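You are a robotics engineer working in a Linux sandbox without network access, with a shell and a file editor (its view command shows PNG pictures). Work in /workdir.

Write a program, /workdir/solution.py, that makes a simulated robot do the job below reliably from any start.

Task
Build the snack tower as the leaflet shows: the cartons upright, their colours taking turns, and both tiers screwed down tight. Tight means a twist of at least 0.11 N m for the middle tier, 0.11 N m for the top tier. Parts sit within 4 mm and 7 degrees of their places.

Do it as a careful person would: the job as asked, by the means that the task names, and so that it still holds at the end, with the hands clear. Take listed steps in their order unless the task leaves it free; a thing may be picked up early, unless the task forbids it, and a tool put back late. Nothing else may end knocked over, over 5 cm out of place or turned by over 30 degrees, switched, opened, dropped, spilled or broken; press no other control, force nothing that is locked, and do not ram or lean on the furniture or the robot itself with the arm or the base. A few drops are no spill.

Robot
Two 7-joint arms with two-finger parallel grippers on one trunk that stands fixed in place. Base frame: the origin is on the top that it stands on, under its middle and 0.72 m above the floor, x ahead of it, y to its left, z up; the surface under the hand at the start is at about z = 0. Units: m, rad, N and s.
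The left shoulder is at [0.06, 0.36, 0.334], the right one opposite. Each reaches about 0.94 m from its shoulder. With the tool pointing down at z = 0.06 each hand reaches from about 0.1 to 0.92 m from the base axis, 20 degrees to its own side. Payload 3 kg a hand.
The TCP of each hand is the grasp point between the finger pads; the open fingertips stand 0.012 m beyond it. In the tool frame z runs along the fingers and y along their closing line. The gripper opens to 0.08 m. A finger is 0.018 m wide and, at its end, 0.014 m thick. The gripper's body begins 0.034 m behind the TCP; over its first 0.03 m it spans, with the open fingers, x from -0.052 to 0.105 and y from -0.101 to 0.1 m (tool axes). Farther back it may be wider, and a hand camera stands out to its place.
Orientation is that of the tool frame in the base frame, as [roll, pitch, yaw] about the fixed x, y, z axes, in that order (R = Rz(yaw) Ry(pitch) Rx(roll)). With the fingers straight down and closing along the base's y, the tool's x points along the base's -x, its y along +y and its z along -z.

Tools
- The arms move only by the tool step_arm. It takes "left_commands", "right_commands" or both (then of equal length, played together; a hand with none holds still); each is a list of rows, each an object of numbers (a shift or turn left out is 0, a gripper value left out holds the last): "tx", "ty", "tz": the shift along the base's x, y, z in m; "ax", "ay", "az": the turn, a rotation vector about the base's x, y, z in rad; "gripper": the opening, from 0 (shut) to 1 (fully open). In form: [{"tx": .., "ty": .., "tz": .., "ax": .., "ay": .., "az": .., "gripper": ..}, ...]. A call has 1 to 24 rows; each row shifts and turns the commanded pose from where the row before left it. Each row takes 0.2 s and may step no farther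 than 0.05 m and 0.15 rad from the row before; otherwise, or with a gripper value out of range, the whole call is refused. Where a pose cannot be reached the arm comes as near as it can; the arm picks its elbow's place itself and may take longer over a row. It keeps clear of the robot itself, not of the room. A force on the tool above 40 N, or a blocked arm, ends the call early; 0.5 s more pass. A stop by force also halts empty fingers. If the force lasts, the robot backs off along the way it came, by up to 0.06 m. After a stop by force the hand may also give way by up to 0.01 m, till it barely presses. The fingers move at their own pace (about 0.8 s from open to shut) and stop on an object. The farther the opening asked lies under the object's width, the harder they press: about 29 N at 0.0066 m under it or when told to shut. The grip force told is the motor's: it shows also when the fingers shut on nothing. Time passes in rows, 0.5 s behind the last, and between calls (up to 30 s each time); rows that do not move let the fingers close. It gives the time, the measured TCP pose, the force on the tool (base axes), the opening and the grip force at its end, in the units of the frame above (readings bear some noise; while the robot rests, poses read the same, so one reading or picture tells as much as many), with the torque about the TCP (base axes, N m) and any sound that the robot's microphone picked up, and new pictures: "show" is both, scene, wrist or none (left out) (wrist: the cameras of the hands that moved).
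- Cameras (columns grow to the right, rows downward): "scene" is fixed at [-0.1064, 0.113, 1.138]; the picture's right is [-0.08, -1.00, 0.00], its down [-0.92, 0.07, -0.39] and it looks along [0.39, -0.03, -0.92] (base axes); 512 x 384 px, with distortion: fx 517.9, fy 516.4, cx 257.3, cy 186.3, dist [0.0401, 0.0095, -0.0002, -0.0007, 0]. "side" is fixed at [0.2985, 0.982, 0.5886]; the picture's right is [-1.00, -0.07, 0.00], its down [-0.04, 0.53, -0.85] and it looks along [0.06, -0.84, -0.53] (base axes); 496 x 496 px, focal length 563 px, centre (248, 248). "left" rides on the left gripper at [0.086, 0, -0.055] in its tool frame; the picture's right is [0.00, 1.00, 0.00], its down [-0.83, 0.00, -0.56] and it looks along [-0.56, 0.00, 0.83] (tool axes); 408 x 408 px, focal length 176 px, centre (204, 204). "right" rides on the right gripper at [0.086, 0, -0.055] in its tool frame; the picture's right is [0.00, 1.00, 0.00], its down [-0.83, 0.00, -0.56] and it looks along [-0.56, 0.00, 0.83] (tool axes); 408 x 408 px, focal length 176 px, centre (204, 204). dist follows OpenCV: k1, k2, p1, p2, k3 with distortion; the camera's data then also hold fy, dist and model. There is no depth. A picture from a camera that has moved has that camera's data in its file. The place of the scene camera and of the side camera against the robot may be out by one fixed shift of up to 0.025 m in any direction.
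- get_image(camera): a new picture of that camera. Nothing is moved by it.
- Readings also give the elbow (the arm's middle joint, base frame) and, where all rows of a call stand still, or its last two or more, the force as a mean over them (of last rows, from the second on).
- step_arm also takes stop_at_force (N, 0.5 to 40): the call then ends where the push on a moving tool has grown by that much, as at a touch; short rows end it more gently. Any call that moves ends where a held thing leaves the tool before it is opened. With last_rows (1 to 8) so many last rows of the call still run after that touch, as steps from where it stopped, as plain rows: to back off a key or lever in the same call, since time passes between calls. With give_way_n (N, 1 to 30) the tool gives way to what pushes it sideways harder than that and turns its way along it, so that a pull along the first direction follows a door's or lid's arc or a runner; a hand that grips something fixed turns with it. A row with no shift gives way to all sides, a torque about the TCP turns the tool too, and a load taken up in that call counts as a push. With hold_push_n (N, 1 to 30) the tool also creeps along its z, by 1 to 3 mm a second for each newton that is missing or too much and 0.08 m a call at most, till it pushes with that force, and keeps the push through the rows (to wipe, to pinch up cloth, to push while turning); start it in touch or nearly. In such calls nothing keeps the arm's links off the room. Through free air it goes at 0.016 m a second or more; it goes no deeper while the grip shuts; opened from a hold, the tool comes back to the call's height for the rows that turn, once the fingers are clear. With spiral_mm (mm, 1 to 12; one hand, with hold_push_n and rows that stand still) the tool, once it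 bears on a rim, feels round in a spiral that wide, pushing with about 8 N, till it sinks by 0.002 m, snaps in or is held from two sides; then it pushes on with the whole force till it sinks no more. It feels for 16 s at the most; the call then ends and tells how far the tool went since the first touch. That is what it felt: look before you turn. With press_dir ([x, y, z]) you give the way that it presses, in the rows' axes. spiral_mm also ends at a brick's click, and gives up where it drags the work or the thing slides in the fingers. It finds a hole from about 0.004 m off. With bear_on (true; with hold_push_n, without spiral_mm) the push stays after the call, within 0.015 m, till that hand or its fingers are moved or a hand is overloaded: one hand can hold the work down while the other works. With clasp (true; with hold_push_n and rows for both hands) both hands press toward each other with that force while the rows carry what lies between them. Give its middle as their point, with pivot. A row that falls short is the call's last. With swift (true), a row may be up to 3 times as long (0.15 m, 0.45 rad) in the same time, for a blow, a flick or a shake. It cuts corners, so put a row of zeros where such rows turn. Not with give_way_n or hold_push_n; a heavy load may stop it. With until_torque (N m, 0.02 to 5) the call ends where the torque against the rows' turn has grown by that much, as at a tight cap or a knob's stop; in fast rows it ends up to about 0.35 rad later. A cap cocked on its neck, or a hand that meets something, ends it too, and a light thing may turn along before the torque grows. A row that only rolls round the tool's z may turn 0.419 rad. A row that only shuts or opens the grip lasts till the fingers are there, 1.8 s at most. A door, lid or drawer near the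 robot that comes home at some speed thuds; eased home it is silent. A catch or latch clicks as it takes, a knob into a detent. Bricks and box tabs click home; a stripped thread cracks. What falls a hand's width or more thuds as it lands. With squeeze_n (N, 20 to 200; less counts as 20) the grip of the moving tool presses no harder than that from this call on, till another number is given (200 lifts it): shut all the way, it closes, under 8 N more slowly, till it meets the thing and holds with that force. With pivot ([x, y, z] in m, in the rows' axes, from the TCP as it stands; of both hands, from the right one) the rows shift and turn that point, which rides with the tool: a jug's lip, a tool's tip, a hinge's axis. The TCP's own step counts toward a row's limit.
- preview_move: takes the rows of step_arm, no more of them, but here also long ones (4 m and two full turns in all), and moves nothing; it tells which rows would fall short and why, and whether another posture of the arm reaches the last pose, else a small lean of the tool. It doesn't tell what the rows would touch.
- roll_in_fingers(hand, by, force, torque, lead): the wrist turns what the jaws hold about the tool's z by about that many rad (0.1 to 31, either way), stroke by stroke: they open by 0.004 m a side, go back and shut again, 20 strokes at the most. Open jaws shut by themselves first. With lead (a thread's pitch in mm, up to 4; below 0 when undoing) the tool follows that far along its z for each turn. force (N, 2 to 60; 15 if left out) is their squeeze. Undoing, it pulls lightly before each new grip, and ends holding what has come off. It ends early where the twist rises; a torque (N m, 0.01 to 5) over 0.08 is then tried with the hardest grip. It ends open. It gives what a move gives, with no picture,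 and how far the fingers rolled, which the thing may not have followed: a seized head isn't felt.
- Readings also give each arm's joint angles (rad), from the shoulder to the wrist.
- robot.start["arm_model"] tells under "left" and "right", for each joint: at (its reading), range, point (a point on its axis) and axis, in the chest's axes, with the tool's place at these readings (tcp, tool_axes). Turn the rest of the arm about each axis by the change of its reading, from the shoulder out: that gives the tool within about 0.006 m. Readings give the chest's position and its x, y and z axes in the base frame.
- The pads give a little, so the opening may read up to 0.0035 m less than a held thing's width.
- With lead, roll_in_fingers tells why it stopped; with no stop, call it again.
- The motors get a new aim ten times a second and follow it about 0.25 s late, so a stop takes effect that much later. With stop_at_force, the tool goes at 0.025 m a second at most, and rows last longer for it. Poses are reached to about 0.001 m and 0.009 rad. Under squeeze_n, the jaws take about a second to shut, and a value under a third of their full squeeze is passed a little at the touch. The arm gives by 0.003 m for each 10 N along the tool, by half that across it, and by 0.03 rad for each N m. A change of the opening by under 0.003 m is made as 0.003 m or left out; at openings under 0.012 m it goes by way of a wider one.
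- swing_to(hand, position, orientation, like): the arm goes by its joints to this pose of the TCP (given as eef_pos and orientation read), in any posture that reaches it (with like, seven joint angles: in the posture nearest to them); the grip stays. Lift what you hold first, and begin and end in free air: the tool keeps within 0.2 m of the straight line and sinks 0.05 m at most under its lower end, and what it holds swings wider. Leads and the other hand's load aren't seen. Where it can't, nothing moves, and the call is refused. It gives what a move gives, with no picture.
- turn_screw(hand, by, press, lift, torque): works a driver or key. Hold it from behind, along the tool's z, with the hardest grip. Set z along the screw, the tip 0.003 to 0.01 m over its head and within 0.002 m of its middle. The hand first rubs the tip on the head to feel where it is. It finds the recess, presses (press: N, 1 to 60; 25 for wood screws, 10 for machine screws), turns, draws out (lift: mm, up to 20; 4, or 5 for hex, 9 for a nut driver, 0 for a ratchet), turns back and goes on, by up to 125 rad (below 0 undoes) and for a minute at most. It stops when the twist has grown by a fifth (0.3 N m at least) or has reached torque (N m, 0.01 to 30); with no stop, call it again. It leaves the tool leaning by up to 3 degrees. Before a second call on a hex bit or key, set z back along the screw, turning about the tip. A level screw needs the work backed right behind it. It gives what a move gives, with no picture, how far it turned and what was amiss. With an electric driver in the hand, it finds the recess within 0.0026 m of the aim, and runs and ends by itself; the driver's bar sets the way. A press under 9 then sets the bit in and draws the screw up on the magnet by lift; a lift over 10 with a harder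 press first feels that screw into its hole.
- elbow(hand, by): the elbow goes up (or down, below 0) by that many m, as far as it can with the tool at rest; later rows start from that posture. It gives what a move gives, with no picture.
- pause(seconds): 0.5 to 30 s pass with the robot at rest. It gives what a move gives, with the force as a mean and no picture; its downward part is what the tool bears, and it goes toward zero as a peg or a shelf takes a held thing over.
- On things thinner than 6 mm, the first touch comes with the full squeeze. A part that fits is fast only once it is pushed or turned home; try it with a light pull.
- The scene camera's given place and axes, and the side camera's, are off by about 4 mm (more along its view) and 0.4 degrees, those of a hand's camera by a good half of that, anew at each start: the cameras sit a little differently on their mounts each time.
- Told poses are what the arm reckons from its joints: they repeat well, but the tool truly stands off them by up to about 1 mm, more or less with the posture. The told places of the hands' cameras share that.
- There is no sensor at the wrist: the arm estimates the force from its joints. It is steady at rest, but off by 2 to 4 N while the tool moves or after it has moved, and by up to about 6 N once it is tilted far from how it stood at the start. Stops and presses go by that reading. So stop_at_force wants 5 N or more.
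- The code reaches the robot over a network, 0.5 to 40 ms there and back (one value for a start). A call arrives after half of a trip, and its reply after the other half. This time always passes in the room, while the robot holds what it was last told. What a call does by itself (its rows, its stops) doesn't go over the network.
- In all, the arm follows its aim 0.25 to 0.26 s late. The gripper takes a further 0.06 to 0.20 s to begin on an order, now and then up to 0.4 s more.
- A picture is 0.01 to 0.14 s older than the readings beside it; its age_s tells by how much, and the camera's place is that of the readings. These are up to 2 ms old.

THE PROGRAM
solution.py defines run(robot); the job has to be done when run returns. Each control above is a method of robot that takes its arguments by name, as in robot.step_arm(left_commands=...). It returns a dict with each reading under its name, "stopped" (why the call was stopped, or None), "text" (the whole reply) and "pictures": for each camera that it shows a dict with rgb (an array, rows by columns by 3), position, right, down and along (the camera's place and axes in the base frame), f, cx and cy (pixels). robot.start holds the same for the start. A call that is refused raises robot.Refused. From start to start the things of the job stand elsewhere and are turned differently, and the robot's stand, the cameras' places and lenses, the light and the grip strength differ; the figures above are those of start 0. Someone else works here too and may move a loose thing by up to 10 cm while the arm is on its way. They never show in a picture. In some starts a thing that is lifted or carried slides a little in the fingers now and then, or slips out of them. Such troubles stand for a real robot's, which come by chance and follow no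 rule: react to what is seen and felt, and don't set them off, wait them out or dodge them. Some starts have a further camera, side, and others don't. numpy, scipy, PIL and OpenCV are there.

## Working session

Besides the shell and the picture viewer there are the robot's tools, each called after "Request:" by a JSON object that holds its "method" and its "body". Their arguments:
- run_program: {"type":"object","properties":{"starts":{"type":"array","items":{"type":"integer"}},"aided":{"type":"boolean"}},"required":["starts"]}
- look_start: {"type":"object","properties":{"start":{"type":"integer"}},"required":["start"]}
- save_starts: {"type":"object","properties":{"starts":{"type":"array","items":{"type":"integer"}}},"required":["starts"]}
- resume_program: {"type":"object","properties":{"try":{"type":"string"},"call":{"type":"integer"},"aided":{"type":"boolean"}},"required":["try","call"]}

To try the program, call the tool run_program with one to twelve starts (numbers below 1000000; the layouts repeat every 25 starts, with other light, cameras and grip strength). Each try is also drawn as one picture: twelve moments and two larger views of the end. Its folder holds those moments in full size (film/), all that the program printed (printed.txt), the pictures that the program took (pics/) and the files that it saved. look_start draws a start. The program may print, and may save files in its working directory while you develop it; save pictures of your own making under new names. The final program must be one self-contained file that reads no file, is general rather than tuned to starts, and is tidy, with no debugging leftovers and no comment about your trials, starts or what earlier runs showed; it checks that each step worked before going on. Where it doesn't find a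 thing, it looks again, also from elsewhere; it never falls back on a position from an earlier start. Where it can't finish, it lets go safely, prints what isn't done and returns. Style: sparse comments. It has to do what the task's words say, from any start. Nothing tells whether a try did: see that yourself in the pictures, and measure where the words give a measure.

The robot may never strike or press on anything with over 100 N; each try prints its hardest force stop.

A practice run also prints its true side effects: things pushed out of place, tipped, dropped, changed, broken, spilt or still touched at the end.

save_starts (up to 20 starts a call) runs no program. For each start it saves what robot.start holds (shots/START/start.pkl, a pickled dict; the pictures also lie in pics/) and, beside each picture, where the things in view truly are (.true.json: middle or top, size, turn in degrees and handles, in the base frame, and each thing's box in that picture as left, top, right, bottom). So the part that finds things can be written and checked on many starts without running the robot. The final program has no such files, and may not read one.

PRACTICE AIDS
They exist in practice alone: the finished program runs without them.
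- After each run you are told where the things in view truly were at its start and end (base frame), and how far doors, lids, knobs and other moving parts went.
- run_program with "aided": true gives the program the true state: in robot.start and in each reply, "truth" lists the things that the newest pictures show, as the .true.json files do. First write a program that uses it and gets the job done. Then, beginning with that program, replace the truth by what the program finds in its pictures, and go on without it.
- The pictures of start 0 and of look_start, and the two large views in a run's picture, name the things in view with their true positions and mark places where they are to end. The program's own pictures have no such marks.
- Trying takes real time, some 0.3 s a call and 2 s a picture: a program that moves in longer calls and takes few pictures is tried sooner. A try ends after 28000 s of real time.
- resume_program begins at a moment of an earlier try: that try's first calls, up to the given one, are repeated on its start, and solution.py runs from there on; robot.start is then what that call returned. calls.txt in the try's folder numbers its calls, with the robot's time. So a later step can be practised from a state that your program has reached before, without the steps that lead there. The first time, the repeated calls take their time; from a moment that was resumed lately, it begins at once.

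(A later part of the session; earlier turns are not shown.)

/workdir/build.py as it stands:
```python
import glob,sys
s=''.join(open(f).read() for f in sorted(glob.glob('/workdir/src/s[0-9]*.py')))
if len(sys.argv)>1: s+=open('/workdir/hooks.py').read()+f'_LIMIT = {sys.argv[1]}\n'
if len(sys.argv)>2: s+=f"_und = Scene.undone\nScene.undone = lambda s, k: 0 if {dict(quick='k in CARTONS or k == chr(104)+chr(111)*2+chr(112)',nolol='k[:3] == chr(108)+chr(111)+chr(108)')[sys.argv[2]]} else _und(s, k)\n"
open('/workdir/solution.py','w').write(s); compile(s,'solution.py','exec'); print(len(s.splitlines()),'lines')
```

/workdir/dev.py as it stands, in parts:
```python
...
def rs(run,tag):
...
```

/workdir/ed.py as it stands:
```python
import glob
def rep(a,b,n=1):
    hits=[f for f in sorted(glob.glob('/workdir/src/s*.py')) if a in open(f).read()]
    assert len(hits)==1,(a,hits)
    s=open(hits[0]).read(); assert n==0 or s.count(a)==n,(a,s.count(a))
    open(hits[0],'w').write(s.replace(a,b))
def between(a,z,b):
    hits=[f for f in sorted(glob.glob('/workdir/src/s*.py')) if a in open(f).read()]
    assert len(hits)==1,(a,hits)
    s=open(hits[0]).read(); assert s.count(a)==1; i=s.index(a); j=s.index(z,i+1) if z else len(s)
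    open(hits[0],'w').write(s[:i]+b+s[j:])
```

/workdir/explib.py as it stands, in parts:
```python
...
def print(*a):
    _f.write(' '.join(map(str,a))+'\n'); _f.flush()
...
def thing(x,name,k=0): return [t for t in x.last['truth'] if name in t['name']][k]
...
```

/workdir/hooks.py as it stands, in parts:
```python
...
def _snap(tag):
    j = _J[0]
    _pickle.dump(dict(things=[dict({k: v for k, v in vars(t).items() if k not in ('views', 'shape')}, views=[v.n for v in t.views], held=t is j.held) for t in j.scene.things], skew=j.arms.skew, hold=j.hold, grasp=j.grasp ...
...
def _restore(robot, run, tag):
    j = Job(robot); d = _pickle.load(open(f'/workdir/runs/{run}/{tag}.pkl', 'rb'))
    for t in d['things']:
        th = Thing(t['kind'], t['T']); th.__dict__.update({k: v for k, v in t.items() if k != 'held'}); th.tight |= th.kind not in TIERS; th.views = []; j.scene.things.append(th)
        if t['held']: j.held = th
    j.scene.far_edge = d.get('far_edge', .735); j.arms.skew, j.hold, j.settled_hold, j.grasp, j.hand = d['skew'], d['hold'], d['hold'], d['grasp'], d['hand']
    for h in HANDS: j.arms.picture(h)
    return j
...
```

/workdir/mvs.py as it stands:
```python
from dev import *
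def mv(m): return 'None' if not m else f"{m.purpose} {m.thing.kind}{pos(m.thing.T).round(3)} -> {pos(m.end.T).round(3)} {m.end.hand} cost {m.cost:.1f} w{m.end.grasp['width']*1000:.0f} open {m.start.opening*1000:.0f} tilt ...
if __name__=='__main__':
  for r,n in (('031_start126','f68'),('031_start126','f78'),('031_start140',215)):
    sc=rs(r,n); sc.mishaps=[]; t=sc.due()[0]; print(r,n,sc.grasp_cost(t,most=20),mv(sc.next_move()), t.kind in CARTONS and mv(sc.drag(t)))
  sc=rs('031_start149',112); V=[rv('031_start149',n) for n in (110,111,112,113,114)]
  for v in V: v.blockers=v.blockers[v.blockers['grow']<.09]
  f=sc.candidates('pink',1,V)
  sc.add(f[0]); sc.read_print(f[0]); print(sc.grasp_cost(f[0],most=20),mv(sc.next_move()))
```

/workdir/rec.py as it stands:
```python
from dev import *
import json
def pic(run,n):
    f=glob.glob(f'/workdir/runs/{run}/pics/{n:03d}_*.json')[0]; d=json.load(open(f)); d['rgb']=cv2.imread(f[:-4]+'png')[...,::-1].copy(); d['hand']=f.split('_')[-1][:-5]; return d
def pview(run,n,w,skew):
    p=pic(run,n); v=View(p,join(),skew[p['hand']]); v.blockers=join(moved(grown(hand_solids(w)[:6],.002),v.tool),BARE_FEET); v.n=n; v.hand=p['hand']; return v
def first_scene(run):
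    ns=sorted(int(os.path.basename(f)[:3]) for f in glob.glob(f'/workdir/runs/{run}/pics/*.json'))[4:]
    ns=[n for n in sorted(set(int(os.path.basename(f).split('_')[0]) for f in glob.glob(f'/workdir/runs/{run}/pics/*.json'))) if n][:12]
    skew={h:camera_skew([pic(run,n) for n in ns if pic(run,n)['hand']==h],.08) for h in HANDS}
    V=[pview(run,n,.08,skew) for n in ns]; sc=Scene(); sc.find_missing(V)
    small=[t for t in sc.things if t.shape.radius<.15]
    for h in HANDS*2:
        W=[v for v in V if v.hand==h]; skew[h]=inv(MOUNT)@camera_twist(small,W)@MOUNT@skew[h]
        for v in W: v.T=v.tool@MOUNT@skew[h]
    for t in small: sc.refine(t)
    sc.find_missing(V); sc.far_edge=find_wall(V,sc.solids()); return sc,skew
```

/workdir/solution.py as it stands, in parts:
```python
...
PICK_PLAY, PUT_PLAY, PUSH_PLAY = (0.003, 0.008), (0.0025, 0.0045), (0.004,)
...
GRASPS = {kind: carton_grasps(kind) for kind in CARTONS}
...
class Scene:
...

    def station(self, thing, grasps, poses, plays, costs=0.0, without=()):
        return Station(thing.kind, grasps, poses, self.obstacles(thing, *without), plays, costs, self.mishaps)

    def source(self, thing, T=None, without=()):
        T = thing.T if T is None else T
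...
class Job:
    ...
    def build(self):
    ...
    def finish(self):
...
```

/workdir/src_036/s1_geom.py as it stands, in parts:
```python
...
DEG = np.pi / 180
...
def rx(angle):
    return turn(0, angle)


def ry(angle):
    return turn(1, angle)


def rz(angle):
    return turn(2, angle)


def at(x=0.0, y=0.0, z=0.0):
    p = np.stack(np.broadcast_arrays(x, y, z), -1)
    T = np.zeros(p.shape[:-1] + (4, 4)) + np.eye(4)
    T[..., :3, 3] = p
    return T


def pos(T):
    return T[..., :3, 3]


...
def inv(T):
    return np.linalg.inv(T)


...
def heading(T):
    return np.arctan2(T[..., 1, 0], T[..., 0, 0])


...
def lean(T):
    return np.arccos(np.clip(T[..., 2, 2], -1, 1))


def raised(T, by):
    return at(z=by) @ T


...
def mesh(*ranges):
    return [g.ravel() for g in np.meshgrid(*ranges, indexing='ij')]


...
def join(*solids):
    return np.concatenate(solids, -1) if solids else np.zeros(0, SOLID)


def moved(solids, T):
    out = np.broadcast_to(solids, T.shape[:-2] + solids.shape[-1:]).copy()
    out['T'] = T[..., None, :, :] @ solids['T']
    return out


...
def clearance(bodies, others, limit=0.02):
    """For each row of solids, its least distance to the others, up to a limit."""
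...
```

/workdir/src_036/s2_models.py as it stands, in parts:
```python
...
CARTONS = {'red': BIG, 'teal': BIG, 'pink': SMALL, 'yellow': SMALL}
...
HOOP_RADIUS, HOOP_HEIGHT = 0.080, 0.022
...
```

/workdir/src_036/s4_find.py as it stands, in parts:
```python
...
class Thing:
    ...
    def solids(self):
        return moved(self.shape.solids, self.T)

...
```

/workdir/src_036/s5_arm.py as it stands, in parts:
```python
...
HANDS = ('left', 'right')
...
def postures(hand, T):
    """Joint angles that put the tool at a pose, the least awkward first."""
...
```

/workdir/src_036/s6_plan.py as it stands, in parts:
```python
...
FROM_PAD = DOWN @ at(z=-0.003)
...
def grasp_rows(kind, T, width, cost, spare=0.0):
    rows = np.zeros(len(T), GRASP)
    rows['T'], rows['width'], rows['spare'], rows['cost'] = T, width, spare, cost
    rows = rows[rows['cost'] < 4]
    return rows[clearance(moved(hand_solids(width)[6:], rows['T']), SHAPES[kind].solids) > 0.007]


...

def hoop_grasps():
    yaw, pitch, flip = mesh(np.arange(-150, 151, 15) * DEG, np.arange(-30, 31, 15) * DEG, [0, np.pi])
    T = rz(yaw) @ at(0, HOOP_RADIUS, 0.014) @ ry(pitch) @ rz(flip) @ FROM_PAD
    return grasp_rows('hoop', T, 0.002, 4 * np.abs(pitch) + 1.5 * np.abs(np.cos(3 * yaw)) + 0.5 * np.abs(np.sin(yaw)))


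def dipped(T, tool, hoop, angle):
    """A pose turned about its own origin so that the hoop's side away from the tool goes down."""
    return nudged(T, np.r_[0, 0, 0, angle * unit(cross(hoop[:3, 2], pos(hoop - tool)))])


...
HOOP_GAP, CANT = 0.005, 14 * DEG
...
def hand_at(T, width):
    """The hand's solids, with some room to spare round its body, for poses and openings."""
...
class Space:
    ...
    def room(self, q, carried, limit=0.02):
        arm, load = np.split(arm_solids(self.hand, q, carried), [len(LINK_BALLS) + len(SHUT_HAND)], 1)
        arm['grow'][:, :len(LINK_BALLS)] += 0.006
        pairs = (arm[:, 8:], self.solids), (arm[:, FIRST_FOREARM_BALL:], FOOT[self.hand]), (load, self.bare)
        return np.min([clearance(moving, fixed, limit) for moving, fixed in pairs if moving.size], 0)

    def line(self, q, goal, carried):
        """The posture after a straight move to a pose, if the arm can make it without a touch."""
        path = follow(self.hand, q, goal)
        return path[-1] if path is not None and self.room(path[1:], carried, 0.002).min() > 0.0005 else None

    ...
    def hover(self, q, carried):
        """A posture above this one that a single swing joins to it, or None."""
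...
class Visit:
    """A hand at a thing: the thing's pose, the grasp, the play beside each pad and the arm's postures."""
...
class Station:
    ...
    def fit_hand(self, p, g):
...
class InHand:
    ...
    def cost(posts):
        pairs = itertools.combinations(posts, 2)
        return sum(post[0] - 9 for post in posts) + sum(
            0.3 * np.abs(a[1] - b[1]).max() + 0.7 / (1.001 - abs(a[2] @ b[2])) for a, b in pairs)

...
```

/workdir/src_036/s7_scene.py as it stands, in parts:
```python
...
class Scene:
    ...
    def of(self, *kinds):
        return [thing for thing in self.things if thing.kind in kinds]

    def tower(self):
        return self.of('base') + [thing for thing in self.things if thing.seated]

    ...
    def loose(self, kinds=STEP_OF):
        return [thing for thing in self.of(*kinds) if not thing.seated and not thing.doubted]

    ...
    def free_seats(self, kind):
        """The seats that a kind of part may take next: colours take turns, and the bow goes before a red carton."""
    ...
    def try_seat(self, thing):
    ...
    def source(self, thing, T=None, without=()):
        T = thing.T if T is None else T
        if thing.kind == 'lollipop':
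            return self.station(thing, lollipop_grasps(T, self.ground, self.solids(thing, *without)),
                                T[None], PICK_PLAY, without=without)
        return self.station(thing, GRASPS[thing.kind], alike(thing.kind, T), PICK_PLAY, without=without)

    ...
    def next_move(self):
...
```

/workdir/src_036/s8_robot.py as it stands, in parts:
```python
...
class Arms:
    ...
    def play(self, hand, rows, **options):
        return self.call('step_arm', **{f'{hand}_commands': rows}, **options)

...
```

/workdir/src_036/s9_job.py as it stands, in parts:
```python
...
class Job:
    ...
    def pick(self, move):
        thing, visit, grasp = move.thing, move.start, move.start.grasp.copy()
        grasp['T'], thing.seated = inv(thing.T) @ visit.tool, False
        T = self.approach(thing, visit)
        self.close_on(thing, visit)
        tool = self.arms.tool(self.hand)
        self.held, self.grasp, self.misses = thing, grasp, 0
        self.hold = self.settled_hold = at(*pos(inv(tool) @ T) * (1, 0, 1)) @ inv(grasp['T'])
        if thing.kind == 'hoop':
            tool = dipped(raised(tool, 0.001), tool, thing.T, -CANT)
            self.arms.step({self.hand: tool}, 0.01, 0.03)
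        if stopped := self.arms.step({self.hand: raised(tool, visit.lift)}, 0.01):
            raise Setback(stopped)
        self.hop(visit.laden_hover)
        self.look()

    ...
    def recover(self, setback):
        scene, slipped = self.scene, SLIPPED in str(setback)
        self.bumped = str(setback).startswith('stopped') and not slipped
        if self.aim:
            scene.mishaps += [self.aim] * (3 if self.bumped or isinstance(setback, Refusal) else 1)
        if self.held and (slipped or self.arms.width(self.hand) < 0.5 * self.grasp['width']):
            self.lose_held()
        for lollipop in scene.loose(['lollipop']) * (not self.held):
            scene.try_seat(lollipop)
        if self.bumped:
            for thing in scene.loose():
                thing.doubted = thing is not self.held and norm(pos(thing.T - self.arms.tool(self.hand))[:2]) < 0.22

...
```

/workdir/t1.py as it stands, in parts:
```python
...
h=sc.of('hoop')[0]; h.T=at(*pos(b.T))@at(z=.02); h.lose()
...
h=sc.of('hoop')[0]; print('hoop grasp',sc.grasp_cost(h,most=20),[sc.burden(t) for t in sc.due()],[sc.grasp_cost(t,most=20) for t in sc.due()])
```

View /workdir/v/a.png

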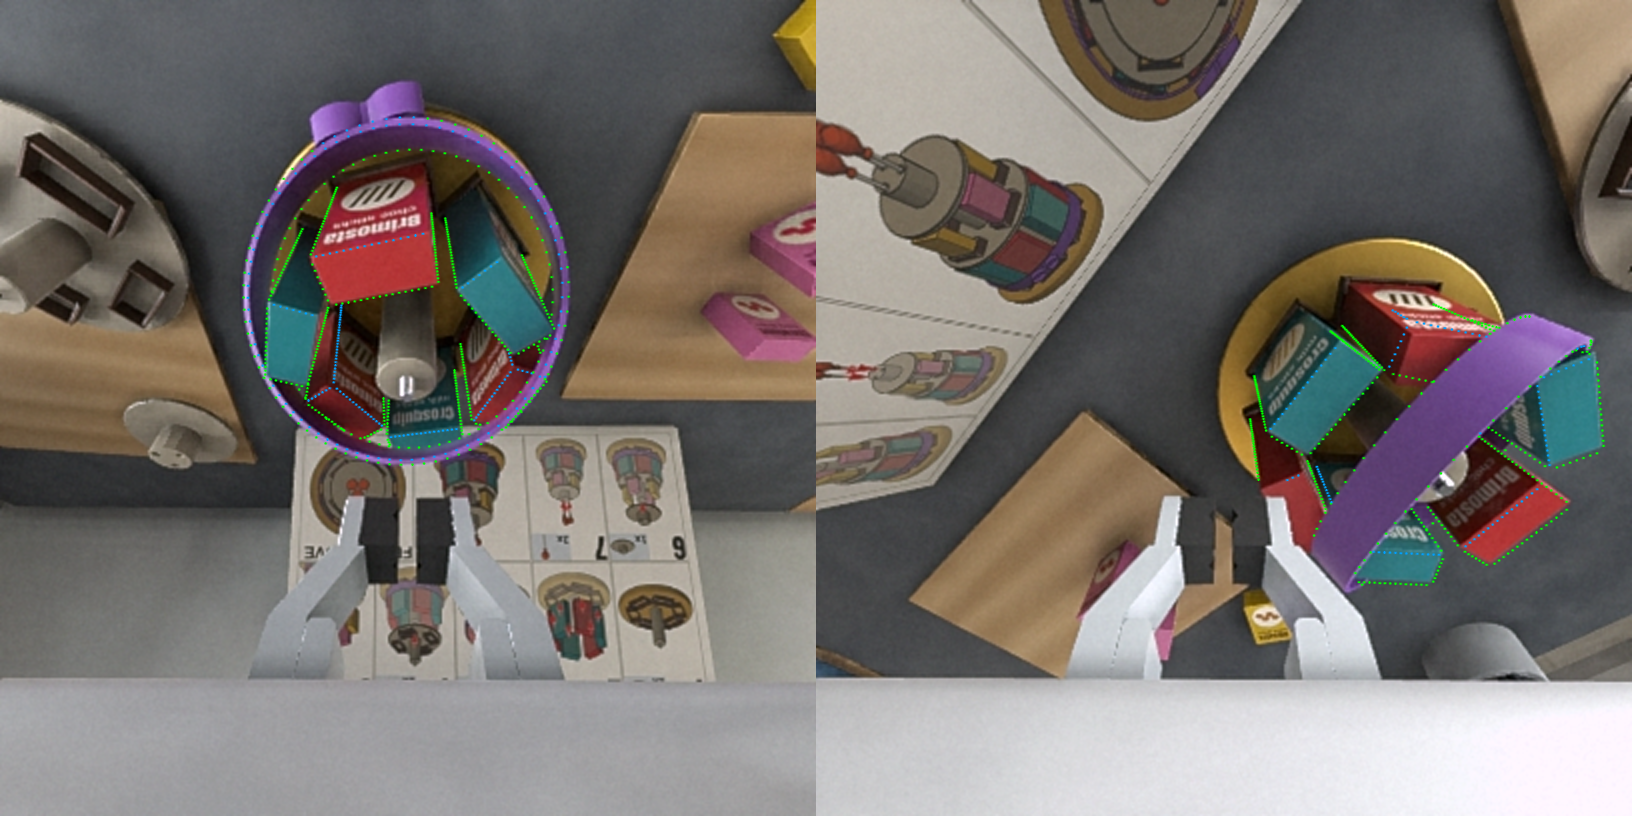

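```bash
cd /workdir && sed -n '113,160p;205,330p' src/s6*; sed -n 88,100p src/s2*
```

```text
def alike(kind, poses):
    """Poses together with all those in which the thing looks the same."""
    count = {'hoop': 1, 'middle': 12, 'top': 12, 'lollipop': 24}.get(kind, 2)
    return (poses[..., None, :, :] @ around(count)).reshape(-1, 4, 4)


# ---------------------------------------------------------------- planning

HOVER = 0.09
# The hoop goes out of round in a squeeze, so it is carried canted in a gap between the pads.
HOOP_GAP, CANT = 0.005, 14 * DEG
SHUT_HAND = join(hand_solids(0)[:6], grown(hand_solids(0)[6:], 0.003))


def hand_at(T, width):
    """The hand's solids, with some room to spare round its body, for poses and openings."""
    solids = moved(SHUT_HAND, T)
    spread = (T[..., :3, 1] * np.asarray(width)[..., None] / 2)[..., None, :]
    solids['T'][..., :3, :3, 3] += spread
    solids['T'][..., 3:6, :3, 3] -= spread
    return solids


def room_solids(far_edge, left_edge):
    return join(block((-1, 1), (-1.5, 1.5), (-0.2, 0)), block((far_edge - 0.02, 1), (-1.5, 1.5), (0, 1.5)), POLE,
                block((-1, far_edge - 0.14), (left_edge + 0.015, 1.5), (0, 0.042)),
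                block((-1, 1), (-1.5, left_edge - TABLE_WIDTH), (0, 1.5)))


class Space:
    """What one arm has to keep clear of."""

    def __init__(self, hand, solids, other_q=PARKED):
        self.hand = hand
        other_arm = grown(arm_solids(OTHER[hand], other_q[None], SHUT_HAND)[0], 0.02)
        self.solids = join(solids, other_arm, FOOT[OTHER[hand]], ball(pos(SHOULDER[OTHER[hand]]), 0.125))
        self.bare = join(solids, other_arm, BARE_FEET)

    def room(self, q, carried, limit=0.02):
        arm, load = np.split(arm_solids(self.hand, q, carried), [len(LINK_BALLS) + len(SHUT_HAND)], 1)
        arm['grow'][:, :len(LINK_BALLS)] += 0.006
        pairs = (arm[:, 8:], self.solids), (arm[:, FIRST_FOREARM_BALL:], FOOT[self.hand]), (load, self.bare)
        return np.min([clearance(moving, fixed, limit) for moving, fixed in pairs if moving.size], 0)

    def line(self, q, goal, carried):
        """The posture after a straight move to a pose, if the arm can make it without a touch."""
            for way in ways:
                for a, b in zip(way, way[1:]):
                    if (id(a), id(b)) not in known:
                        known[id(a), id(b)] = self.swings(a, b, carried, margin)
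                    if not known[id(a), id(b)]:
                        break
                else:
                    return way[1:]
        return None


class Visit:
    """A hand at a thing: the thing's pose, the grasp, the play beside each pad and the arm's postures."""

    def __init__(self, hand, kind, T, grasp, play):
        self.hand, self.kind, self.T, self.grasp = hand, kind, T, grasp
        self.opening = grasp['width'] + grasp['spare'] + 2 * play
        self.tool, self.load = T @ grasp['T'], moved(SHAPES[kind].solids, inv(grasp['T']))
        self.lift = 0.04 if kind == 'lollipop' and lean(T) < 0.3 else 0.026 + 0.15 * lean(T) * (kind == 'hoop')
        backs = np.arange(0.015, 0.051, 0.005)
        free = clearance(moved(block((-0.01, 0.01), (-0.03, 0.03), (-0.03, 0.012)), at(z=-backs)), self.load) > 0.004
        self.back = at(z=-backs[free.argmax() if free.any() else -1])
        self.q = self.empty_hover = self.laden_hover = self.cost = None

    def reach(self, space):
        """Looks for a posture from which the arm can leave, both with the thing and without."""
        T, fingers = self.tool, hand_at(np.eye(4), self.opening)
        options = postures(self.hand, T)[:30]
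        options = options[space.room(options, fingers[6:], 0.003) > 0.001] if len(options) else options
        for _ in range(3):
            if not len(options):
                break
            self.q, options = options[0], options[np.abs(options - options[0]).max(1) > 0.4]
            ends = space.line(self.q, T @ self.back, fingers), space.line(self.q, raised(T, self.lift), fingers)
            if self.kind == 'hoop':
                ends += space.line(self.q, dipped(raised(T, 0.01), T, self.T, -CANT), hand_at(np.eye(4), 0)[6:]),
            if all(end is not None for end in ends):
                self.empty_hover = space.hover(ends[0], fingers)
                self.laden_hover = space.hover(ends[1], join(fingers, self.load))
                if self.empty_hover is not None and self.laden_hover is not None:
                    return True
        return False


class Station:
    """The costs of holding a thing at some poses, by hand, pose and grasp; checked only as far as needed."""

    def __init__(self, kind, grasps, poses, solids, plays, costs, mishaps):
        self.kind, self.grasps, self.poses, self.plays = kind, grasps, poses, plays
        self.solids = join(solids, *FOOT.values())
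        self.spaces = [Space(hand, solids) for hand in HANDS]
        along = apply(placed(poses, 0), grasps['T'][:, :3, 2])
        tilt = np.arccos(np.clip(-along[..., 2], -1, 1))
        wrist = apply(poses, pos(grasps['T'])) - FLANGE[2, 3] * along
        reach = np.array([norm(wrist - pos(SHOULDER[hand])) for hand in HANDS])
        self.cost = 0.6 * tilt ** 2 + 6 * (reach - 0.48) ** 2 + 8 * np.maximum(0.32 - reach, 0) + costs
        for hand, tool in mishaps:
            cameras = apply(poses, pos(grasps['T'] @ MOUNT))
            away = norm(wrist - pos(tool @ inv(FLANGE))) + norm(cameras - pos(tool @ MOUNT))
            self.cost[HANDS.index(hand)] += np.exp(-(away / 0.1) ** 2)
        self.cost[(tilt > 95 * DEG) | (reach < 0.16) | (reach > 0.79)] = np.inf
        self.play, self.visits = np.zeros(tilt.shape), {}
        self.best = self.cost.min(1)

    def fit_hand(self, p, g):
        tools, width = self.poses[p] @ self.grasps['T'][g], self.grasps['width'][g] + self.grasps['spare'][g]
        room = np.zeros((len(self.plays), len(p)))
        for k, play in enumerate(self.plays):
            wanted = room[k - 1] >= self.plays[k - 1] if k else np.ones(len(p), bool)
            room[k, wanted] = clearance(hand_at(tools[wanted], width[wanted] + 2 * play), self.solids, min(play, 0.005))
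        self.play[p, g], room = np.array(self.plays)[room.argmax(0)], room.max(0)
        self.cost[:, p, g] += np.where(room < 0.0008, np.inf, 2 * (np.maximum(0.004 - room, 0) / 0.003) ** 2)
        self.best[:, np.unique(g)] = self.cost[:, :, np.unique(g)].min(1)

    def fit_arm(self, h, p, g):
        visit = self.visits[h, p, g] = Visit(HANDS[h], self.kind, self.poses[p], self.grasps[g], self.play[p, g])
        self.cost[h, p, g] += max(awkwardness(visit.q) - 1, 0) if visit.reach(self.spaces[h]) else np.inf
        visit.cost, self.best[h, g] = self.cost[h, p, g], self.cost[h, :, g].min()

    def settled(self, h, g, elsewhere):
        """Checks the most promising visit with this hand and grasp a step further; gives it once it has passed."""
        p = self.cost[h, :, g].argmin()
        if not self.play[p, g]:
            near = np.union1d(np.argsort((self.best + elsewhere).min(0))[:300], [g])
            total = np.where(self.play[:, near] > 0, np.inf, (self.cost[:, :, near] + elsewhere[:, None, near]).min(0))
            total[p, near == g] = -1
            order = np.argsort(total, axis=None)[:min(300, np.isfinite(total).sum())]
            self.fit_hand(order // len(near), near[order % len(near)])
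            return None
        if (h, p, g) not in self.visits:
            self.fit_arm(h, p, g)
        return self.visits[h, p, g] if np.isfinite(self.cost[h, p, g]) else None

    def ban(self, T):
        self.cost[:, (np.abs(self.poses[:, :3, 2:] - T[:3, 2:]) < 0.001).all((1, 2))] = np.inf
        self.best = self.cost.min(1)


class InHand:
    """Stands in for the station of a thing that is held already, and for the visit there."""
    cost = 0.0

    def __init__(self, hand, grasps):
        self.grasps, self.best = grasps, np.where(np.array(HANDS)[:, None] == hand, np.zeros(len(grasps)), np.inf)

    def settled(self, *_):
        return self


Move = namedtuple('Move', 'thing start end cost purpose stroke', defaults=['aside', None])


def best_move(thing, source, target, most=np.inf):
    """The cheapest pair of visits that takes a thing from one station to another."""
    move = None
    for count in range(1000):
        total = source.best + target.best + source.grasps['cost']
        h, g = np.unravel_index(total.argmin(), total.shape)
        if not total[h, g] < (move.cost - 0.01 * count if move else most):
            break
        start = source.settled(h, g, target.best + source.grasps['cost'])
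        end = start and target.settled(h, g, source.best + source.grasps['cost'])
        if end and (cost := start.cost + end.cost + source.grasps['cost'][g]) < (move.cost if move else most):
            move = Move(thing, start, end, cost)
    return move

    outer = shape.edges[shape.edges['radius'] == 0]
    inner = outer.copy()
    inner['p'] -= 0.0026 * outer['a']
    inner['a'] *= -1
    shape.edges = np.concatenate([outer, inner])
    shape.edges['owner'] = np.round(np.arctan2(shape.edges['p'][:, 1], shape.edges['p'][:, 0]) / (15 * DEG)) % 24
    shape.solids = join(box(around(24) @ at(HOOP_RADIUS - 0.0003, 0, HOOP_HEIGHT / 2),
                            (0.002, 0.021, HOOP_HEIGHT), 'purple'),
                        block((-0.024, 0.024), (-0.095, -0.080), (0, HOOP_HEIGHT), 'purple'))
    return shape


def squashed(shape, grasp, share):
```

```bash
cd /workdir && sed -n '160,205p' src/s6*; cat >> t1.py <<'EOF'
for t in sc.things: t.views=[]
pickle.dump(dict(things=[dict({k:v for k,v in vars(t).items() if k not in('views','shape')},views=[],held=False) for t in sc.things],skew=skew,hold=None,grasp=None,hand='right',mishaps=[],far_edge=sc.far_edge),open(f'runs/{run}/slant.pkl','wb'))
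EOF
OMP_NUM_THREADS=1 python t1.py >/dev/null; cat > t2.py <<'EOF'
from dev import *
from mvs import mv
sc=rs('036_start302','slant'); h=sc.of('hoop')[0]; src=sc.source(h); G=src.grasps
n=len(G); src.fit_hand(np.zeros(n,int),np.arange(n)); ok=np.argwhere(np.isfinite(src.cost)); print(len(ok),n)
print('clear now',[clearance(moved(h.shape.solids,raised(h.T,z)[None]),sc.solids(h))[0].round(4) for z in np.arange(0,.16,.02)])
ok=sorted(ok,key=lambda k:src.cost[tuple(k)]+G['cost'][k[2]])
for hh,p,g in ok[:14]:
    v=Visit(HANDS[hh],'hoop',src.poses[p],G[g],src.play[p,g]); sp=src.spaces[hh]; T=v.tool; f=hand_at(np.eye(4),v.opening)
    o=postures(v.hand,T)[:30]; n0=len(o); o=o[sp.room(o,f[6:],.003)>.001] if len(o) else o
    s=f'{v.hand} c{src.cost[hh,p,g]+G["cost"][g]:.1f} {pos(T).round(3)} tilt {180-lean(T)/DEG:.0f} x {T[:3,0].round(1)} post {n0} {len(o)} lift {v.lift:.3f}'
    if len(o):
        q=o[0]; e=[sp.line(q,T@v.back,f),sp.line(q,raised(T,v.lift),f),sp.line(q,dipped(raised(T,.01),T,v.T,-CANT),hand_at(np.eye(4),0)[6:])]; s+=str([x is not None for x in e])
        if all(x is not None for x in e): s+=str((sp.hover(e[0],f) is not None, sp.hover(e[1],join(f,v.load)) is not None))
    print(s)
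EOF
OMP_NUM_THREADS=1 python t2.py
```

```text
        """The posture after a straight move to a pose, if the arm can make it without a touch."""
        path = follow(self.hand, q, goal)
        return path[-1] if path is not None and self.room(path[1:], carried, 0.002).min() > 0.0005 else None

    def swings(self, a, b, carried, least):
        q = np.linspace(a, b, int(np.abs((b - a) * [1, 1, 1, 1, 0.5, 0.5, 0.3]).max() / 0.04) + 3)
        return self.room(q[1:-1], carried, least + 0.001).min() >= least

    def hover(self, q, carried):
        """A posture above this one that a single swing joins to it, or None."""
        T = tool_at(self.hand, q)
        away = at(*0.05 * unit(min((pos(T - shoulder) * (1, 1, 0) for shoulder in SHOULDER.values()), key=norm)))
        goals = raised(T, HOVER), raised(T, HOVER / 3) @ at(z=-HOVER), away @ raised(T, HOVER)
        for above in sorted((eased(self.hand, q, goal) for goal in goals), key=lambda above: above[1] - q[1] > 0.25):
            ways = np.linspace(0, offset(tool_at(self.hand, above), T), 12)[1:]
            swept = moved(carried, np.array([nudged(T, way) for way in ways]))
            if clearance(swept, self.bare, 0.003).min() > 0.002 and self.swings(q, above, carried, 0.002):
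                if self.room(above[None], carried)[0] > 0.008:
                    return above
        return None

    def retreats(self, q):
        T = tool_at(self.hand, q)
        home = unit(pos(SHOULDER[self.hand] - T) * (0.5, 1, 0))
        shifts = 0.06 * UP, 0.14 * UP, 0.24 * UP, 0.06 * UP + 0.13 * home, (0, 0.12 * np.sign(home[1]), 0)
        folded = np.r_[q[0], READY[1:6], q[6]], np.r_[q[0], PARKED[1:4], q[4:]], np.r_[PARKED[:4], q[4:]]
        return [eased(self.hand, q, at(*shift) @ T) for shift in shifts] + list(folded)

    def effort(self, way):
        """Short ways are best, with the hand low and the elbow not far back."""
        length, height = (np.abs(np.diff(way, axis=0)).max(1) + 0.5).sum(), tool_at(self.hand, way)[:, 2, 3].max()
        return length + 4 * height + 10 * np.maximum(PARKED[1] - way[:, 1], 0).sum()

    def route(self, start, end, carried):
        """Postures to swing through from one to another, or None."""
        room = self.room(np.array([start, end]), carried, 0.023).min()
        least = room - min(0.003, abs(room) / 2)
        if self.swings(start, end, carried, least):
            return [end]
        vias = [self.retreats(q) for q in (start, (start + end) / 2, end)]
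        ways = [[start] + [q for q in way if q is not None] + [end]
                for way in itertools.product(*[[None] + v for v in vias])]
        ways.sort(key=lambda way: self.effort(np.array(way)))
        for margin in (least, min(least, 0.004)):
            known = {}
            for way in ways:
0 192
clear now [np.float64(-0.0042), np.float64(0.0035), np.float64(0.0047), np.float64(0.0048), np.float64(0.0048), np.float64(0.0176), np.float64(0.02), np.float64(0.02)]
```

```bash
cd /workdir && n=$(grep -n "MOVE seat hoop" runs/035_start147/out.txt | head -1 | cut -d: -f1); sed -n "$n,$((n+48))p" runs/035_start147/out.txt | grep -v " swin " | cut -c1-165; sed -n 8,22p src/s6*
```

```text
MOVE seat hoop[ 0.372 -0.401  0.009] lean 0 -> [0.295 0.089 0.106] lean 0 right cost 0.6 w2 tilt 0/0 [0.1s] real 545
   177 262.2 step r n1 g18.0 e(0.8 0.3 -0.2|0.0 0.0 0.4) F[-0.2, 0.0, 2.5] Tz 0.21 z140.4 w18.5 
  look v62 0.1s hoop q0.82 d(-0.1 -0.2 -0.5|0.0 0.0 0.0) err(0.1 0.6 0.2) tilt 0.0/0;
   179 266.4 step r n18 by(-0.6 -1.0 -89.7|-0.4 0.7 -0.2) e(0.5 -1.0 0.1|0.3 -0.2 0.2) F[-0.3, -2.0, 2.7] Tz 0.13 z50.8 w18.5 
  look v63 0.1s hoop q0.79 d(0.2 0.1 0.2|0.0 0.0 0.0) err(0.3 0.8 0.3) tilt 0.0/0;
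   181 269.2 step r n11 by(-0.5 1.0 -25.0|-0.2 0.3 -0.2) e(-0.2 -0.2 -0.3|-0.1 0.3 -0.3) F[-0.8, -1.1, 2.9] Tz 0.02 z25.5 w18.5 
   182 270.1 step r n1 g5.0 e(0.0 0.0 0.0|0.0 0.0 0.0) F[-0.7, -1.1, 2.9] Tz 0.03 z25.5 w4.9 
   183 272.4 step r n9 by(0.0 0.0 1.0|0.9 14.0 0.0) e(0.2 -0.3 0.1|-0.0 -0.1 -0.0) F[-2.4, 1.4, 2.4] Tz 0.21 z26.6 w4.9 
   184 273.5 step r n3 by(-0.2 0.3 25.9|0.0 0.1 0.0) e(-0.5 0.7 0.0|-0.0 -0.2 -0.0) F[-0.8, 0.4, 0.9] Tz 0.04 z52.5 w4.9 
  look v64 0.9s hold q0.58 (-0.4 -0.9 1.6|-4.7 2.6 0.1) err(-0.0 -0.3 1.3) tilt 6.3/7;
 PUT seat hoop[ 0.373 -0.399  0.115] lean 6 -> [0.295 0.089 0.106] lean 0 right cost 0.2 w2 tilt 5 [0.0s]
  look v65 1.1s hold q0.63 (0.2 -0.5 0.9|-3.8 0.7 0.6) err(0.3 1.7 3.8) tilt 1.8/4; base q0.71 d(0.3 0.0 0.0|0.0 0.0 0.2) err(1.2 0.0 0.0) tilt 0.0/0;
   192 291.2 step r n19 by(0.1 -2.0 -90.1|1.8 -0.3 0.2) e(-0.2 0.2 0.2|0.0 -0.1 0.2) F[-1.3, 0.2, 2.9] Tz 0.0 z151.9 w5.3 
  look v66 0.3s hold q0.63 (-0.2 -0.4 0.8|-4.5 0.6 0.8) err(0.2 1.5 3.6) tilt 0.7/4; base q0.69 d(-0.1 0.3 0.0|0.0 0.0 -0.1) err(1.1 0.3 0.0) tilt 0.0/0;
   194 293.2 step r n6 by(-21.1 -2.6 19.9|1.6 -11.2 -0.2) e(0.6 0.2 -0.0|-0.2 -0.0 0.1) F[-0.2, -1.6, 0.6] Tz 0.1 z171.8 w5.3 
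   195 295.2 step r n7 by(-0.6 -0.2 -30.0|0.2 0.0 -0.0) e(-0.1 0.2 -0.2|-0.2 0.1 0.0) F[0.0, -0.9, 2.1] Tz 0.05 z141.6 w5.3 
   196 296.3 step r n3 by(12.0 1.3 0.2|0.2 -0.1 -0.0) e(-0.3 0.1 -0.4|0.4 -0.2 -0.2) F[-0.3, 0.1, 3.0] Tz 0.0 z141.4 w4.9 
   197 298.2 step r n3 by(7.9 0.8 -9.0|-1.2 7.2 0.3) e(0.5 -0.7 0.9|0.0 -0.1 -0.0) F[-0.5, -0.9, 1.9] Tz 0.06 z133.3 w5.3 
   198 299.2 step r n2 by(0.3 0.8 -9.7|-0.2 2.1 0.0) e(-0.6 -0.2 0.2|-0.0 0.3 0.1) F[-2.1, -1.1, 0.3] Tz 0.08 z123.8 w5.3 
  look v67 0.2s hold q0.62 (0.3 -0.1 1.3|-4.0 0.4 0.5) err(0.5 2.6 2.8) tilt 2.3/5;
   200 300.3 step r n1 g11.0 e(-0.2 0.0 -0.2|0.0 0.0 0.0) F[-1.8, -1.2, 0.6] Tz 0.09 z123.6 w11.2 
   201 301.4 step r n2 by(0.6 0.3 20.0|0.0 0.0 0.0) e(0.4 -0.2 0.6|0.0 0.0 0.0) F[-0.4, -0.3, -0.7] Tz -0.06 z144.2 w11.2 
  look v68 0.1s DOUBT hoop[0.3  0.09 0.03]
  look v69 0.1s DOUBT hoop[0.3  0.09 0.03]
  look v70 0.1s DOUBT hoop[0.3  0.09 0.03]
 SEATED hoop (1.0 -2.3 -0.5|-0.8 -0.0 0.0)
 FOUND [0.6s] hoop[0.3  0.09 0.03] q0.77 seated missing {}
MOVE seat middle[ 0.197 -0.129  0.009] lean 0 -> [0.295 0.089 0.116] lean 0 left cost 0.1 w30 tilt 0/0 [0.0s] real 650
   215 323.6 step l n1 g46.0 e(0.1 0.0 -0.1|0.0 0.0 0.2) F[0.8, -1.2, -1.3] Tz -0.05 z192.4 w46.5 
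  look v71 0.1s middle q0.71 d(0.2 0.1 -0.2|0.0 0.0 0.3) err(1.1 0.4 0.6) tilt 0.0/0;
   217 327.9 step l n18 by(0.6 1.1 -90.0|0.4 1.4 -1.4) e(-1.1 0.7 -0.9|0.2 0.6 -0.3) F[-0.8, 0.7, -0.9] Tz 0.1 z101.5 w46.5 
  look v72 0.1s middle q0.69 d(0.5 0.0 0.2|0.0 0.0 0.2) err(1.6 0.4 0.8) tilt 0.0/0;
PICK_PLAY, PUT_PLAY, PUSH_PLAY = (0.003, 0.008), (0.0025, 0.0045), (0.004,)
PAD_POINTS = np.stack(mesh(np.linspace(-0.0075, 0.0075, 6), [0], np.linspace(-0.0045, 0.0105, 6)), 1)


def grasp_rows(kind, T, width, cost, spare=0.0):
    rows = np.zeros(len(T), GRASP)
    rows['T'], rows['width'], rows['spare'], rows['cost'] = T, width, spare, cost
    rows = rows[rows['cost'] < 4]
    return rows[clearance(moved(hand_solids(width)[6:], rows['T']), SHAPES[kind].solids) > 0.007]


def carton_grasps(kind):
    found = []
    for frame in (np.eye(4), rz(np.pi / 2), rx(np.pi / 2), rx(-np.pi / 2)):
        half = np.abs(CARTONS[kind] @ axes(frame)) / 2
```

```bash
cd /workdir && for d in runs/02[5-9]_start* runs/03[0-5]_start*; do [ -f $d/out.txt ] && echo -n "${d:5}:$(grep -c 'MOVE.* hoop' $d/out.txt)/$(awk '/^MOVE/{h=($3 ~ /^hoop/)} h&&/STOP/{n++} END{print n+0}' $d/out.txt) "; done
```

```text
025_start11:0/0 025_start12:0/0 025_start16:0/0 025_start3:0/0 026_start3:0/0 027_start28:0/0 027_start32:0/0 027_start36:0/0 027_start37:0/0 027_start41:0/0 027_start49:0/0 028_start53:1/0 028_start54:0/0 028_start55:1/0 028_start56:2/0 028_start57:1/0 028_start59:0/0 028_start61:2/1 028_start65:1/0 028_start66:1/0 028_start71:1/0 028_start75:1/0 028_start76:1/0 029_start0:0/0 030_start35:2/0 030_start38:1/0 030_start42:1/0 030_start43:1/0 030_start44:1/0 030_start45:1/0 030_start48:1/0 030_start53:1/0 030_start54:1/0 030_start56:2/0 030_start59:2/0 030_start71:1/0 031_start125:1/0 031_start126:0/0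 031_start127:2/0 031_start130:1/0 031_start132:2/0 031_start133:1/0 031_start136:1/0 031_start137:1/0 031_start139:1/0 031_start140:1/0 031_start141:1/0 031_start149:1/0 032_start15:0/0 034_start15:0/0 035_start146:2/1 035_start147:1/0 035_start151:1/0 035_start153:1/0 035_start154:1/0 035_start156:2/0 035_start159:0/0 035_start165:1/0 035_start166:2/0 035_start170:1/0 035_start172:1/0 035_start174:1/0 
```

```bash
cd /workdir && cat > e1.py <<'EOF'
from ed import *
between("def hoop_grasps():","\n\ndef dipped",'''def hoop_grasps():
    """By the wall; where the hoop hangs aslant on the cartons, the hand has to lean outward to keep clear of them."""
    yaw, out, pitch, flip = mesh(np.arange(-150, 151, 15) * DEG, np.array([0, 14, 26]) * DEG,
                                 np.arange(-30, 31, 15) * DEG, [0, np.pi])
    T = rz(yaw) @ at(0, HOOP_RADIUS, 0.014) @ rx(-out) @ ry(pitch) @ rz(flip) @ FROM_PAD
    cost = 4 * np.abs(pitch) + 4 * out + 1.5 * np.abs(np.cos(3 * yaw)) + 0.5 * np.abs(np.sin(yaw))
    return grasp_rows('hoop', T, 0.002, cost, 0.018 * out)
''')
rep('''        self.held, self.grasp, self.misses = thing, grasp, 0
        self.hold =''','''        self.held, self.grasp, self.misses = thing, grasp, 0
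        if thing.kind == 'hoop':
            # Shutting squares it up between the pads.
            grasp['T'], grasp['spare'] = dipped(grasp['T'], grasp['T'], np.eye(4), np.arcsin(abs(grasp['T'][2, 1]))), 0
        self.hold =''')
rep('''        for lollipop in scene.loose(['lollipop']) * (not self.held):
            scene.try_seat(lollipop)''','''        for thing in scene.loose([*CARTONS, 'lollipop']) * (not self.held):
            scene.try_seat(thing)''')
EOF
python e1.py; cat > t2.py <<'EOF'
from dev import *
from mvs import mv
sc=rs('036_start302','slant'); h=sc.of('hoop')[0]; print(heading(h.T)/DEG, pos(h.T@at(0,-.09,0))); print(mv(sc.next_move()))
b=sc.of('base')[0]; H=h.T; red=sc.loose(['red'])[0]; red.T=sc.free_seats('red')[0]; red.seated=True
for dx,dy in ((0,0),(-.09,.09),(.05,.2)):
  S=at(dx,dy); old={t:t.T for t in sc.tower()}
  for t in old: t.T=S@t.T
  keep=sc.things; sc.things=[t for t in keep if t.kind not in('pink','yellow','carton board')]
  for k in range(6):
    h.T=b.T@rz(k*np.pi/3)@inv(b.T)@S@H; t0=time.time(); print(dx,dy,k,mv(sc.next_move()),f'{time.time()-t0:.1f}')
  sc.things=keep
  for t in old: t.T=old[t]
EOF
OMP_NUM_THREADS=1 python t2.py
```

```text
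-75.57405209695915 [ 0.2563 -0.1117  0.0184]
aside hoop[ 0.325 -0.098  0.075] -> [ 0.48  -0.49   0.008] right cost 8.0 w2 open 22 tilt 33 z 0.1388 q [-0.7  1.1  1.6  2.7 -1.8  1.5  0. ]
0 0 0 seat hoop[ 0.325 -0.098  0.075] -> [ 0.344 -0.094  0.106] left cost 1.6 w2 open 22 tilt 29 z 0.1303 q [ 0.5  0.6  0.7  2.  -1.   1.1 -0. ] 0.2
0 0 1 seat hoop[ 0.338 -0.113  0.075] -> [ 0.344 -0.094  0.106] left cost 1.6 w2 open 22 tilt 27 z 0.1351 q [ 1.1  0.3  0.   2.2 -0.4  1.   1.6] 0.2
0 0 2 seat hoop[ 0.357 -0.109  0.075] -> [ 0.344 -0.094  0.106] right cost 1.5 w2 open 22 tilt 27 z 0.1351 q [ 0.5 -0.1  0.2  2.8  1.   0.6 -1.4] 0.1
0 0 3 seat hoop[ 0.364 -0.09   0.075] -> [ 0.344 -0.094  0.106] right cost 1.4 w2 open 22 tilt 27 z 0.1351 q [ 1.1  0.  -0.5  2.6  0.3  1.  -1.9] 0.2
0 0 4 seat hoop[ 0.351 -0.075  0.075] -> [ 0.344 -0.094  0.106] right cost 1.4 w2 open 22 tilt 27 z 0.1351 q [ 0.6  0.1  0.1  2.4 -0.2  1.  -2.4] 0.1
0 0 5 seat hoop[ 0.331 -0.079  0.075] -> [ 0.344 -0.094  0.106] left cost 1.5 w2 open 22 tilt 29 z 0.1303 q [ 1.9  0.5 -0.8  2.4 -0.3  0.1  1.8] 0.2
-0.09 0.09 0 seat hoop[ 0.235 -0.008  0.075] -> [ 0.254 -0.004  0.106] left cost 1.4 w2 open 22 tilt 29 z 0.1303 q [ 0.3  0.3  0.9  2.4 -1.   1.  -3. ] 0.1
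-0.09 0.09 1 seat hoop[ 0.248 -0.023  0.075] -> [ 0.254 -0.004  0.106] left cost 1.4 w2 open 22 tilt 27 z 0.1351 q [ 0.9  0.   0.3  2.6 -0.4  0.9  1.8] 0.1
-0.09 0.09 2 seat hoop[ 0.267 -0.019  0.075] -> [ 0.254 -0.004  0.106] left cost 1.4 w2 open 22 tilt 27 z 0.1351 q [ 0.8  0.2  0.4  2.4  0.   1.1 -0.8] 0.1
-0.09 0.09 3 seat hoop[ 0.274 -0.     0.075] -> [ 0.254 -0.004  0.106] left cost 1.4 w2 open 22 tilt 27 z 0.1351 q [ 0.6  0.2  0.4  2.4  0.5  0.8 -3.3] 0.1
-0.09 0.09 4 seat hoop[0.261 0.015 0.075] -> [ 0.254 -0.004  0.106] right cost 1.4 w2 open 22 tilt 27 z 0.1351 q [ 0.8  0.2  0.1  2.4 -0.1  1.1 -2.3] 0.1
-0.09 0.09 5 seat hoop[0.241 0.011 0.075] -> [ 0.254 -0.004  0.106] right cost 1.4 w2 open 22 tilt 27 z 0.1351 q [ 1.4  0.2 -0.2  2.4 -0.5  0.9 -2.9] 0.1
0.05 0.2 0 seat hoop[0.375 0.102 0.075] -> [0.394 0.106 0.106] right cost 3.1 w2 open 22 tilt 22 z 0.1352 q [ 1.4  0.4 -0.4  2.2  0.2  0.1  1.7] 0.8
0.05 0.2 1 seat hoop[0.388 0.087 0.075] -> [0.394 0.106 0.106] left cost 1.4 w2 open 22 tilt 27 z 0.1351 q [ 1.2 -0.  -0.4  2.7 -0.7  0.8  1.5] 0.2
0.05 0.2 2 seat hoop[0.407 0.091 0.075] -> [0.394 0.106 0.106] left cost 1.4 w2 open 22 tilt 27 z 0.1351 q [ 0.8  0.1 -0.   2.4 -0.1  1.1 -1.1] 0.2
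0.05 0.2 3 seat hoop[0.414 0.11  0.075] -> [0.394 0.106 0.106] left cost 1.4 w2 open 22 tilt 27 z 0.1351 q [-0.7  0.7  1.3  2.3 -0.4  1.  -3. ] 0.1
0.05 0.2 4 seat hoop[0.401 0.125 0.075] -> [0.394 0.106 0.106] right cost 1.5 w2 open 22 tilt 29 z 0.1303 q [ 1.6  0.6 -0.6  1.9  0.   1.2  1.8] 0.1
0.05 0.2 5 seat hoop[0.381 0.121 0.075] -> [0.394 0.106 0.106] right cost 1.4 w2 open 22 tilt 29 z 0.1303 q [ 0.9  0.3  0.1  2.3 -0.9  0.7  1.5] 0.1
```

```bash
cd /workdir && cat > e1.py <<'EOF'
from ed import *
rep('''    return grasp_rows('hoop', T, 0.002, cost, 0.018 * out)
''','''    return grasp_rows('hoop', T, 0.002, cost, HOOP_BITE * out)


def squared_up(grasp):
    """A grasp of the hoop as it is once the pads have shut on the wall."""
    shut = grasp.copy()
    shut['T'], shut['spare'] = dipped(grasp['T'], grasp['T'], np.eye(4), grasp['spare'] / HOOP_BITE), 0
    return shut
''')
rep("PAD_POINTS = ","HOOP_BITE = 0.018\nPAD_POINTS = ")
rep('''        self.held, self.grasp, self.misses = thing, grasp, 0
        if thing.kind == 'hoop':
            # Shutting squares it up between the pads.
            grasp['T'], grasp['spare'] = dipped(grasp['T'], grasp['T'], np.eye(4), np.arcsin(abs(grasp['T'][2, 1]))), 0
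        self.hold = self.settled_hold = at(*pos(inv(tool) @ T) * (1, 0, 1)) @ inv(grasp['T'])''','''        self.held, self.grasp, self.misses = thing, squared_up(grasp) if thing.kind == 'hoop' else grasp, 0
        self.hold = self.settled_hold = at(*pos(inv(tool) @ T) * (1, 0, 1)) @ inv(self.grasp['T'])''')
rep('''    def station(self, thing, grasps, poses, plays, costs=0.0, without=()):
''','''    def station(self, thing, grasps, poses, plays, costs=0.0, without=()):
        if thing.kind == 'hoop' and plays is PUT_PLAY:
            grasps = np.array([squared_up(grasp) for grasp in grasps])
''')
EOF
python e1.py; cat >> t2.py <<'EOF'
G=GRASPS['hoop']; Q=np.array([squared_up(g) for g in G]); print(len(G),np.abs(Q['T'][:,2,1]).max(),np.abs(G['T'][:,2,1]).max(),Q.dtype==G.dtype)
EOF
OMP_NUM_THREADS=1 python t2.py | sed -n '2,5p;15p;$p'
python build.py 1500 && cat >> solution.py <<'EOF'
def run(robot):
    j = _restore(robot, '036_start302', 'r181')
    Job.survey = lambda s: None
    und = Scene.undone
    Scene.undone = lambda s, k: und(s, k) if k in ('red', 'teal', 'hoop') else 0
    try: j.build()
    except Exception: print(_tb.format_exc())
    j.finish(); _snap('end')
EOF
```

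```text
aside hoop[ 0.325 -0.098  0.075] -> [0.56 0.37 0.  ] left cost 2.3 w2 open 22 tilt 29 z 0.1303 q [ 0.5  0.6  0.7  2.  -1.   1.1 -0. ]
0 0 0 seat hoop[ 0.325 -0.098  0.075] -> [ 0.344 -0.094  0.106] left cost 1.6 w2 open 22 tilt 29 z 0.1303 q [ 0.4  0.6  0.8  2.  -1.   1.1 -3.2] 0.2
0 0 1 seat hoop[ 0.338 -0.113  0.075] -> [ 0.344 -0.094  0.106] left cost 1.6 w2 open 22 tilt 27 z 0.1351 q [ 1.1  0.3  0.   2.2 -0.4  1.   1.6] 0.2
0 0 2 seat hoop[ 0.357 -0.109  0.075] -> [ 0.344 -0.094  0.106] right cost 1.5 w2 open 22 tilt 27 z 0.1351 q [ 0.5 -0.1  0.2  2.8  1.   0.6 -1.4] 0.2
0.05 0.2 0 seat hoop[0.375 0.102 0.075] -> [0.394 0.106 0.106] left cost 2.8 w2 open 26 tilt 23 z 0.1304 q [-0.6  1.2  1.5  2.3 -1.5  1.7 -3.2] 0.5
408 4.061080539423952e-05 0.43837114678907746 True
2770 lines
```

Request:
{"method": "resume_program", "body": {"try": "036_start302", "call": 181, "aided": true}}

```text
start 302: the program ran to its end; ended at 398 s after 71 calls; force stops 0; side effects: none; picture: runs/037_start302/film.png
truly, at the start (base frame, m): gold tower base middle [0.343, -0.095, 0.062], turned 162.0 degrees; red biscuit carton middle [0.341, 0.076, 0.052], turned -152.0 degrees; teal biscuit carton middle [0.332, 0.31, 0.052], turned 33.0 degrees; red biscuit carton middle [0.507, 0.077, 0.039], turned -98.0 degrees; teal biscuit carton middle [0.49, 0.424, 0.024], turned 74.0 degrees; red biscuit carton middle [0.437, 0.276, 0.052], turned -111.0 degrees; teal biscuit carton middle [0.261, 0.145, 0.052], turned 87.0 degrees; pink sweet carton middle [0.36, 0.151, 0.036], turned 88.0 degrees; yellow sweet carton middle [0.251, 0.25, 0.036], turned -97.0 degrees; pink sweet carton middle [0.304, 0.147, 0.036], turned -56.0 degrees; yellow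 sweet carton middle [0.207, 0.108, 0.009], turned 60.0 degrees; purple ribbon hoop middle [0.506, -0.518, 0.019], turned -4.0 degrees; orange lollipop middle [0.353, -0.517, 0.015], turned 176.0 degrees; orange lollipop middle [0.156, -0.498, 0.007], turned -20.0 degrees; orange lollipop middle [0.216, -0.489, 0.007], turned -49.0 degrees; middle tier middle [0.316, -0.318, 0.047], turned -3.0 degrees
truly, at the end (base frame, m): gold tower base middle [0.343, -0.095, 0.062], turned 162.0 degrees; red biscuit carton middle [0.362, -0.036, 0.064], turned -17.0 degrees; teal biscuit carton middle [0.325, -0.153, 0.064], turned 161.0 degrees; red biscuit carton middle [0.385, -0.14, 0.064], turned 42.0 degrees; teal biscuit carton middle [0.303, -0.05, 0.064], turned 43.0 degrees; red biscuit carton middle [0.284, -0.108, 0.064], turned 102.0 degrees; teal biscuit carton middle [0.403, -0.081, 0.064], turned 102.0 degrees; pink sweet carton middle [0.36, 0.151, 0.036], turned 88.0 degrees; yellow sweet carton middle [0.251, 0.25, 0.036], turned -97.0 degrees; pink sweet carton middle [0.304, 0.147, 0.036], turned -56.0 degrees; yellow sweet carton middle [0.207, 0.108, 0.009], turned 60.0 degrees; purple ribbon hoop middle [0.338, -0.094, 0.043], turned -79.0 degrees; orange lollipop middle [0.353, -0.517, 0.015], turned 176.0 degrees; orange lollipop middle [0.156, -0.498, 0.007], turned -20.0 degrees; orange lollipop middle [0.216, -0.489, 0.007], turned -49.0 degrees; middle tier middle [0.316, -0.318, 0.047], turned -3.0 degrees
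The snack tower is built.
```

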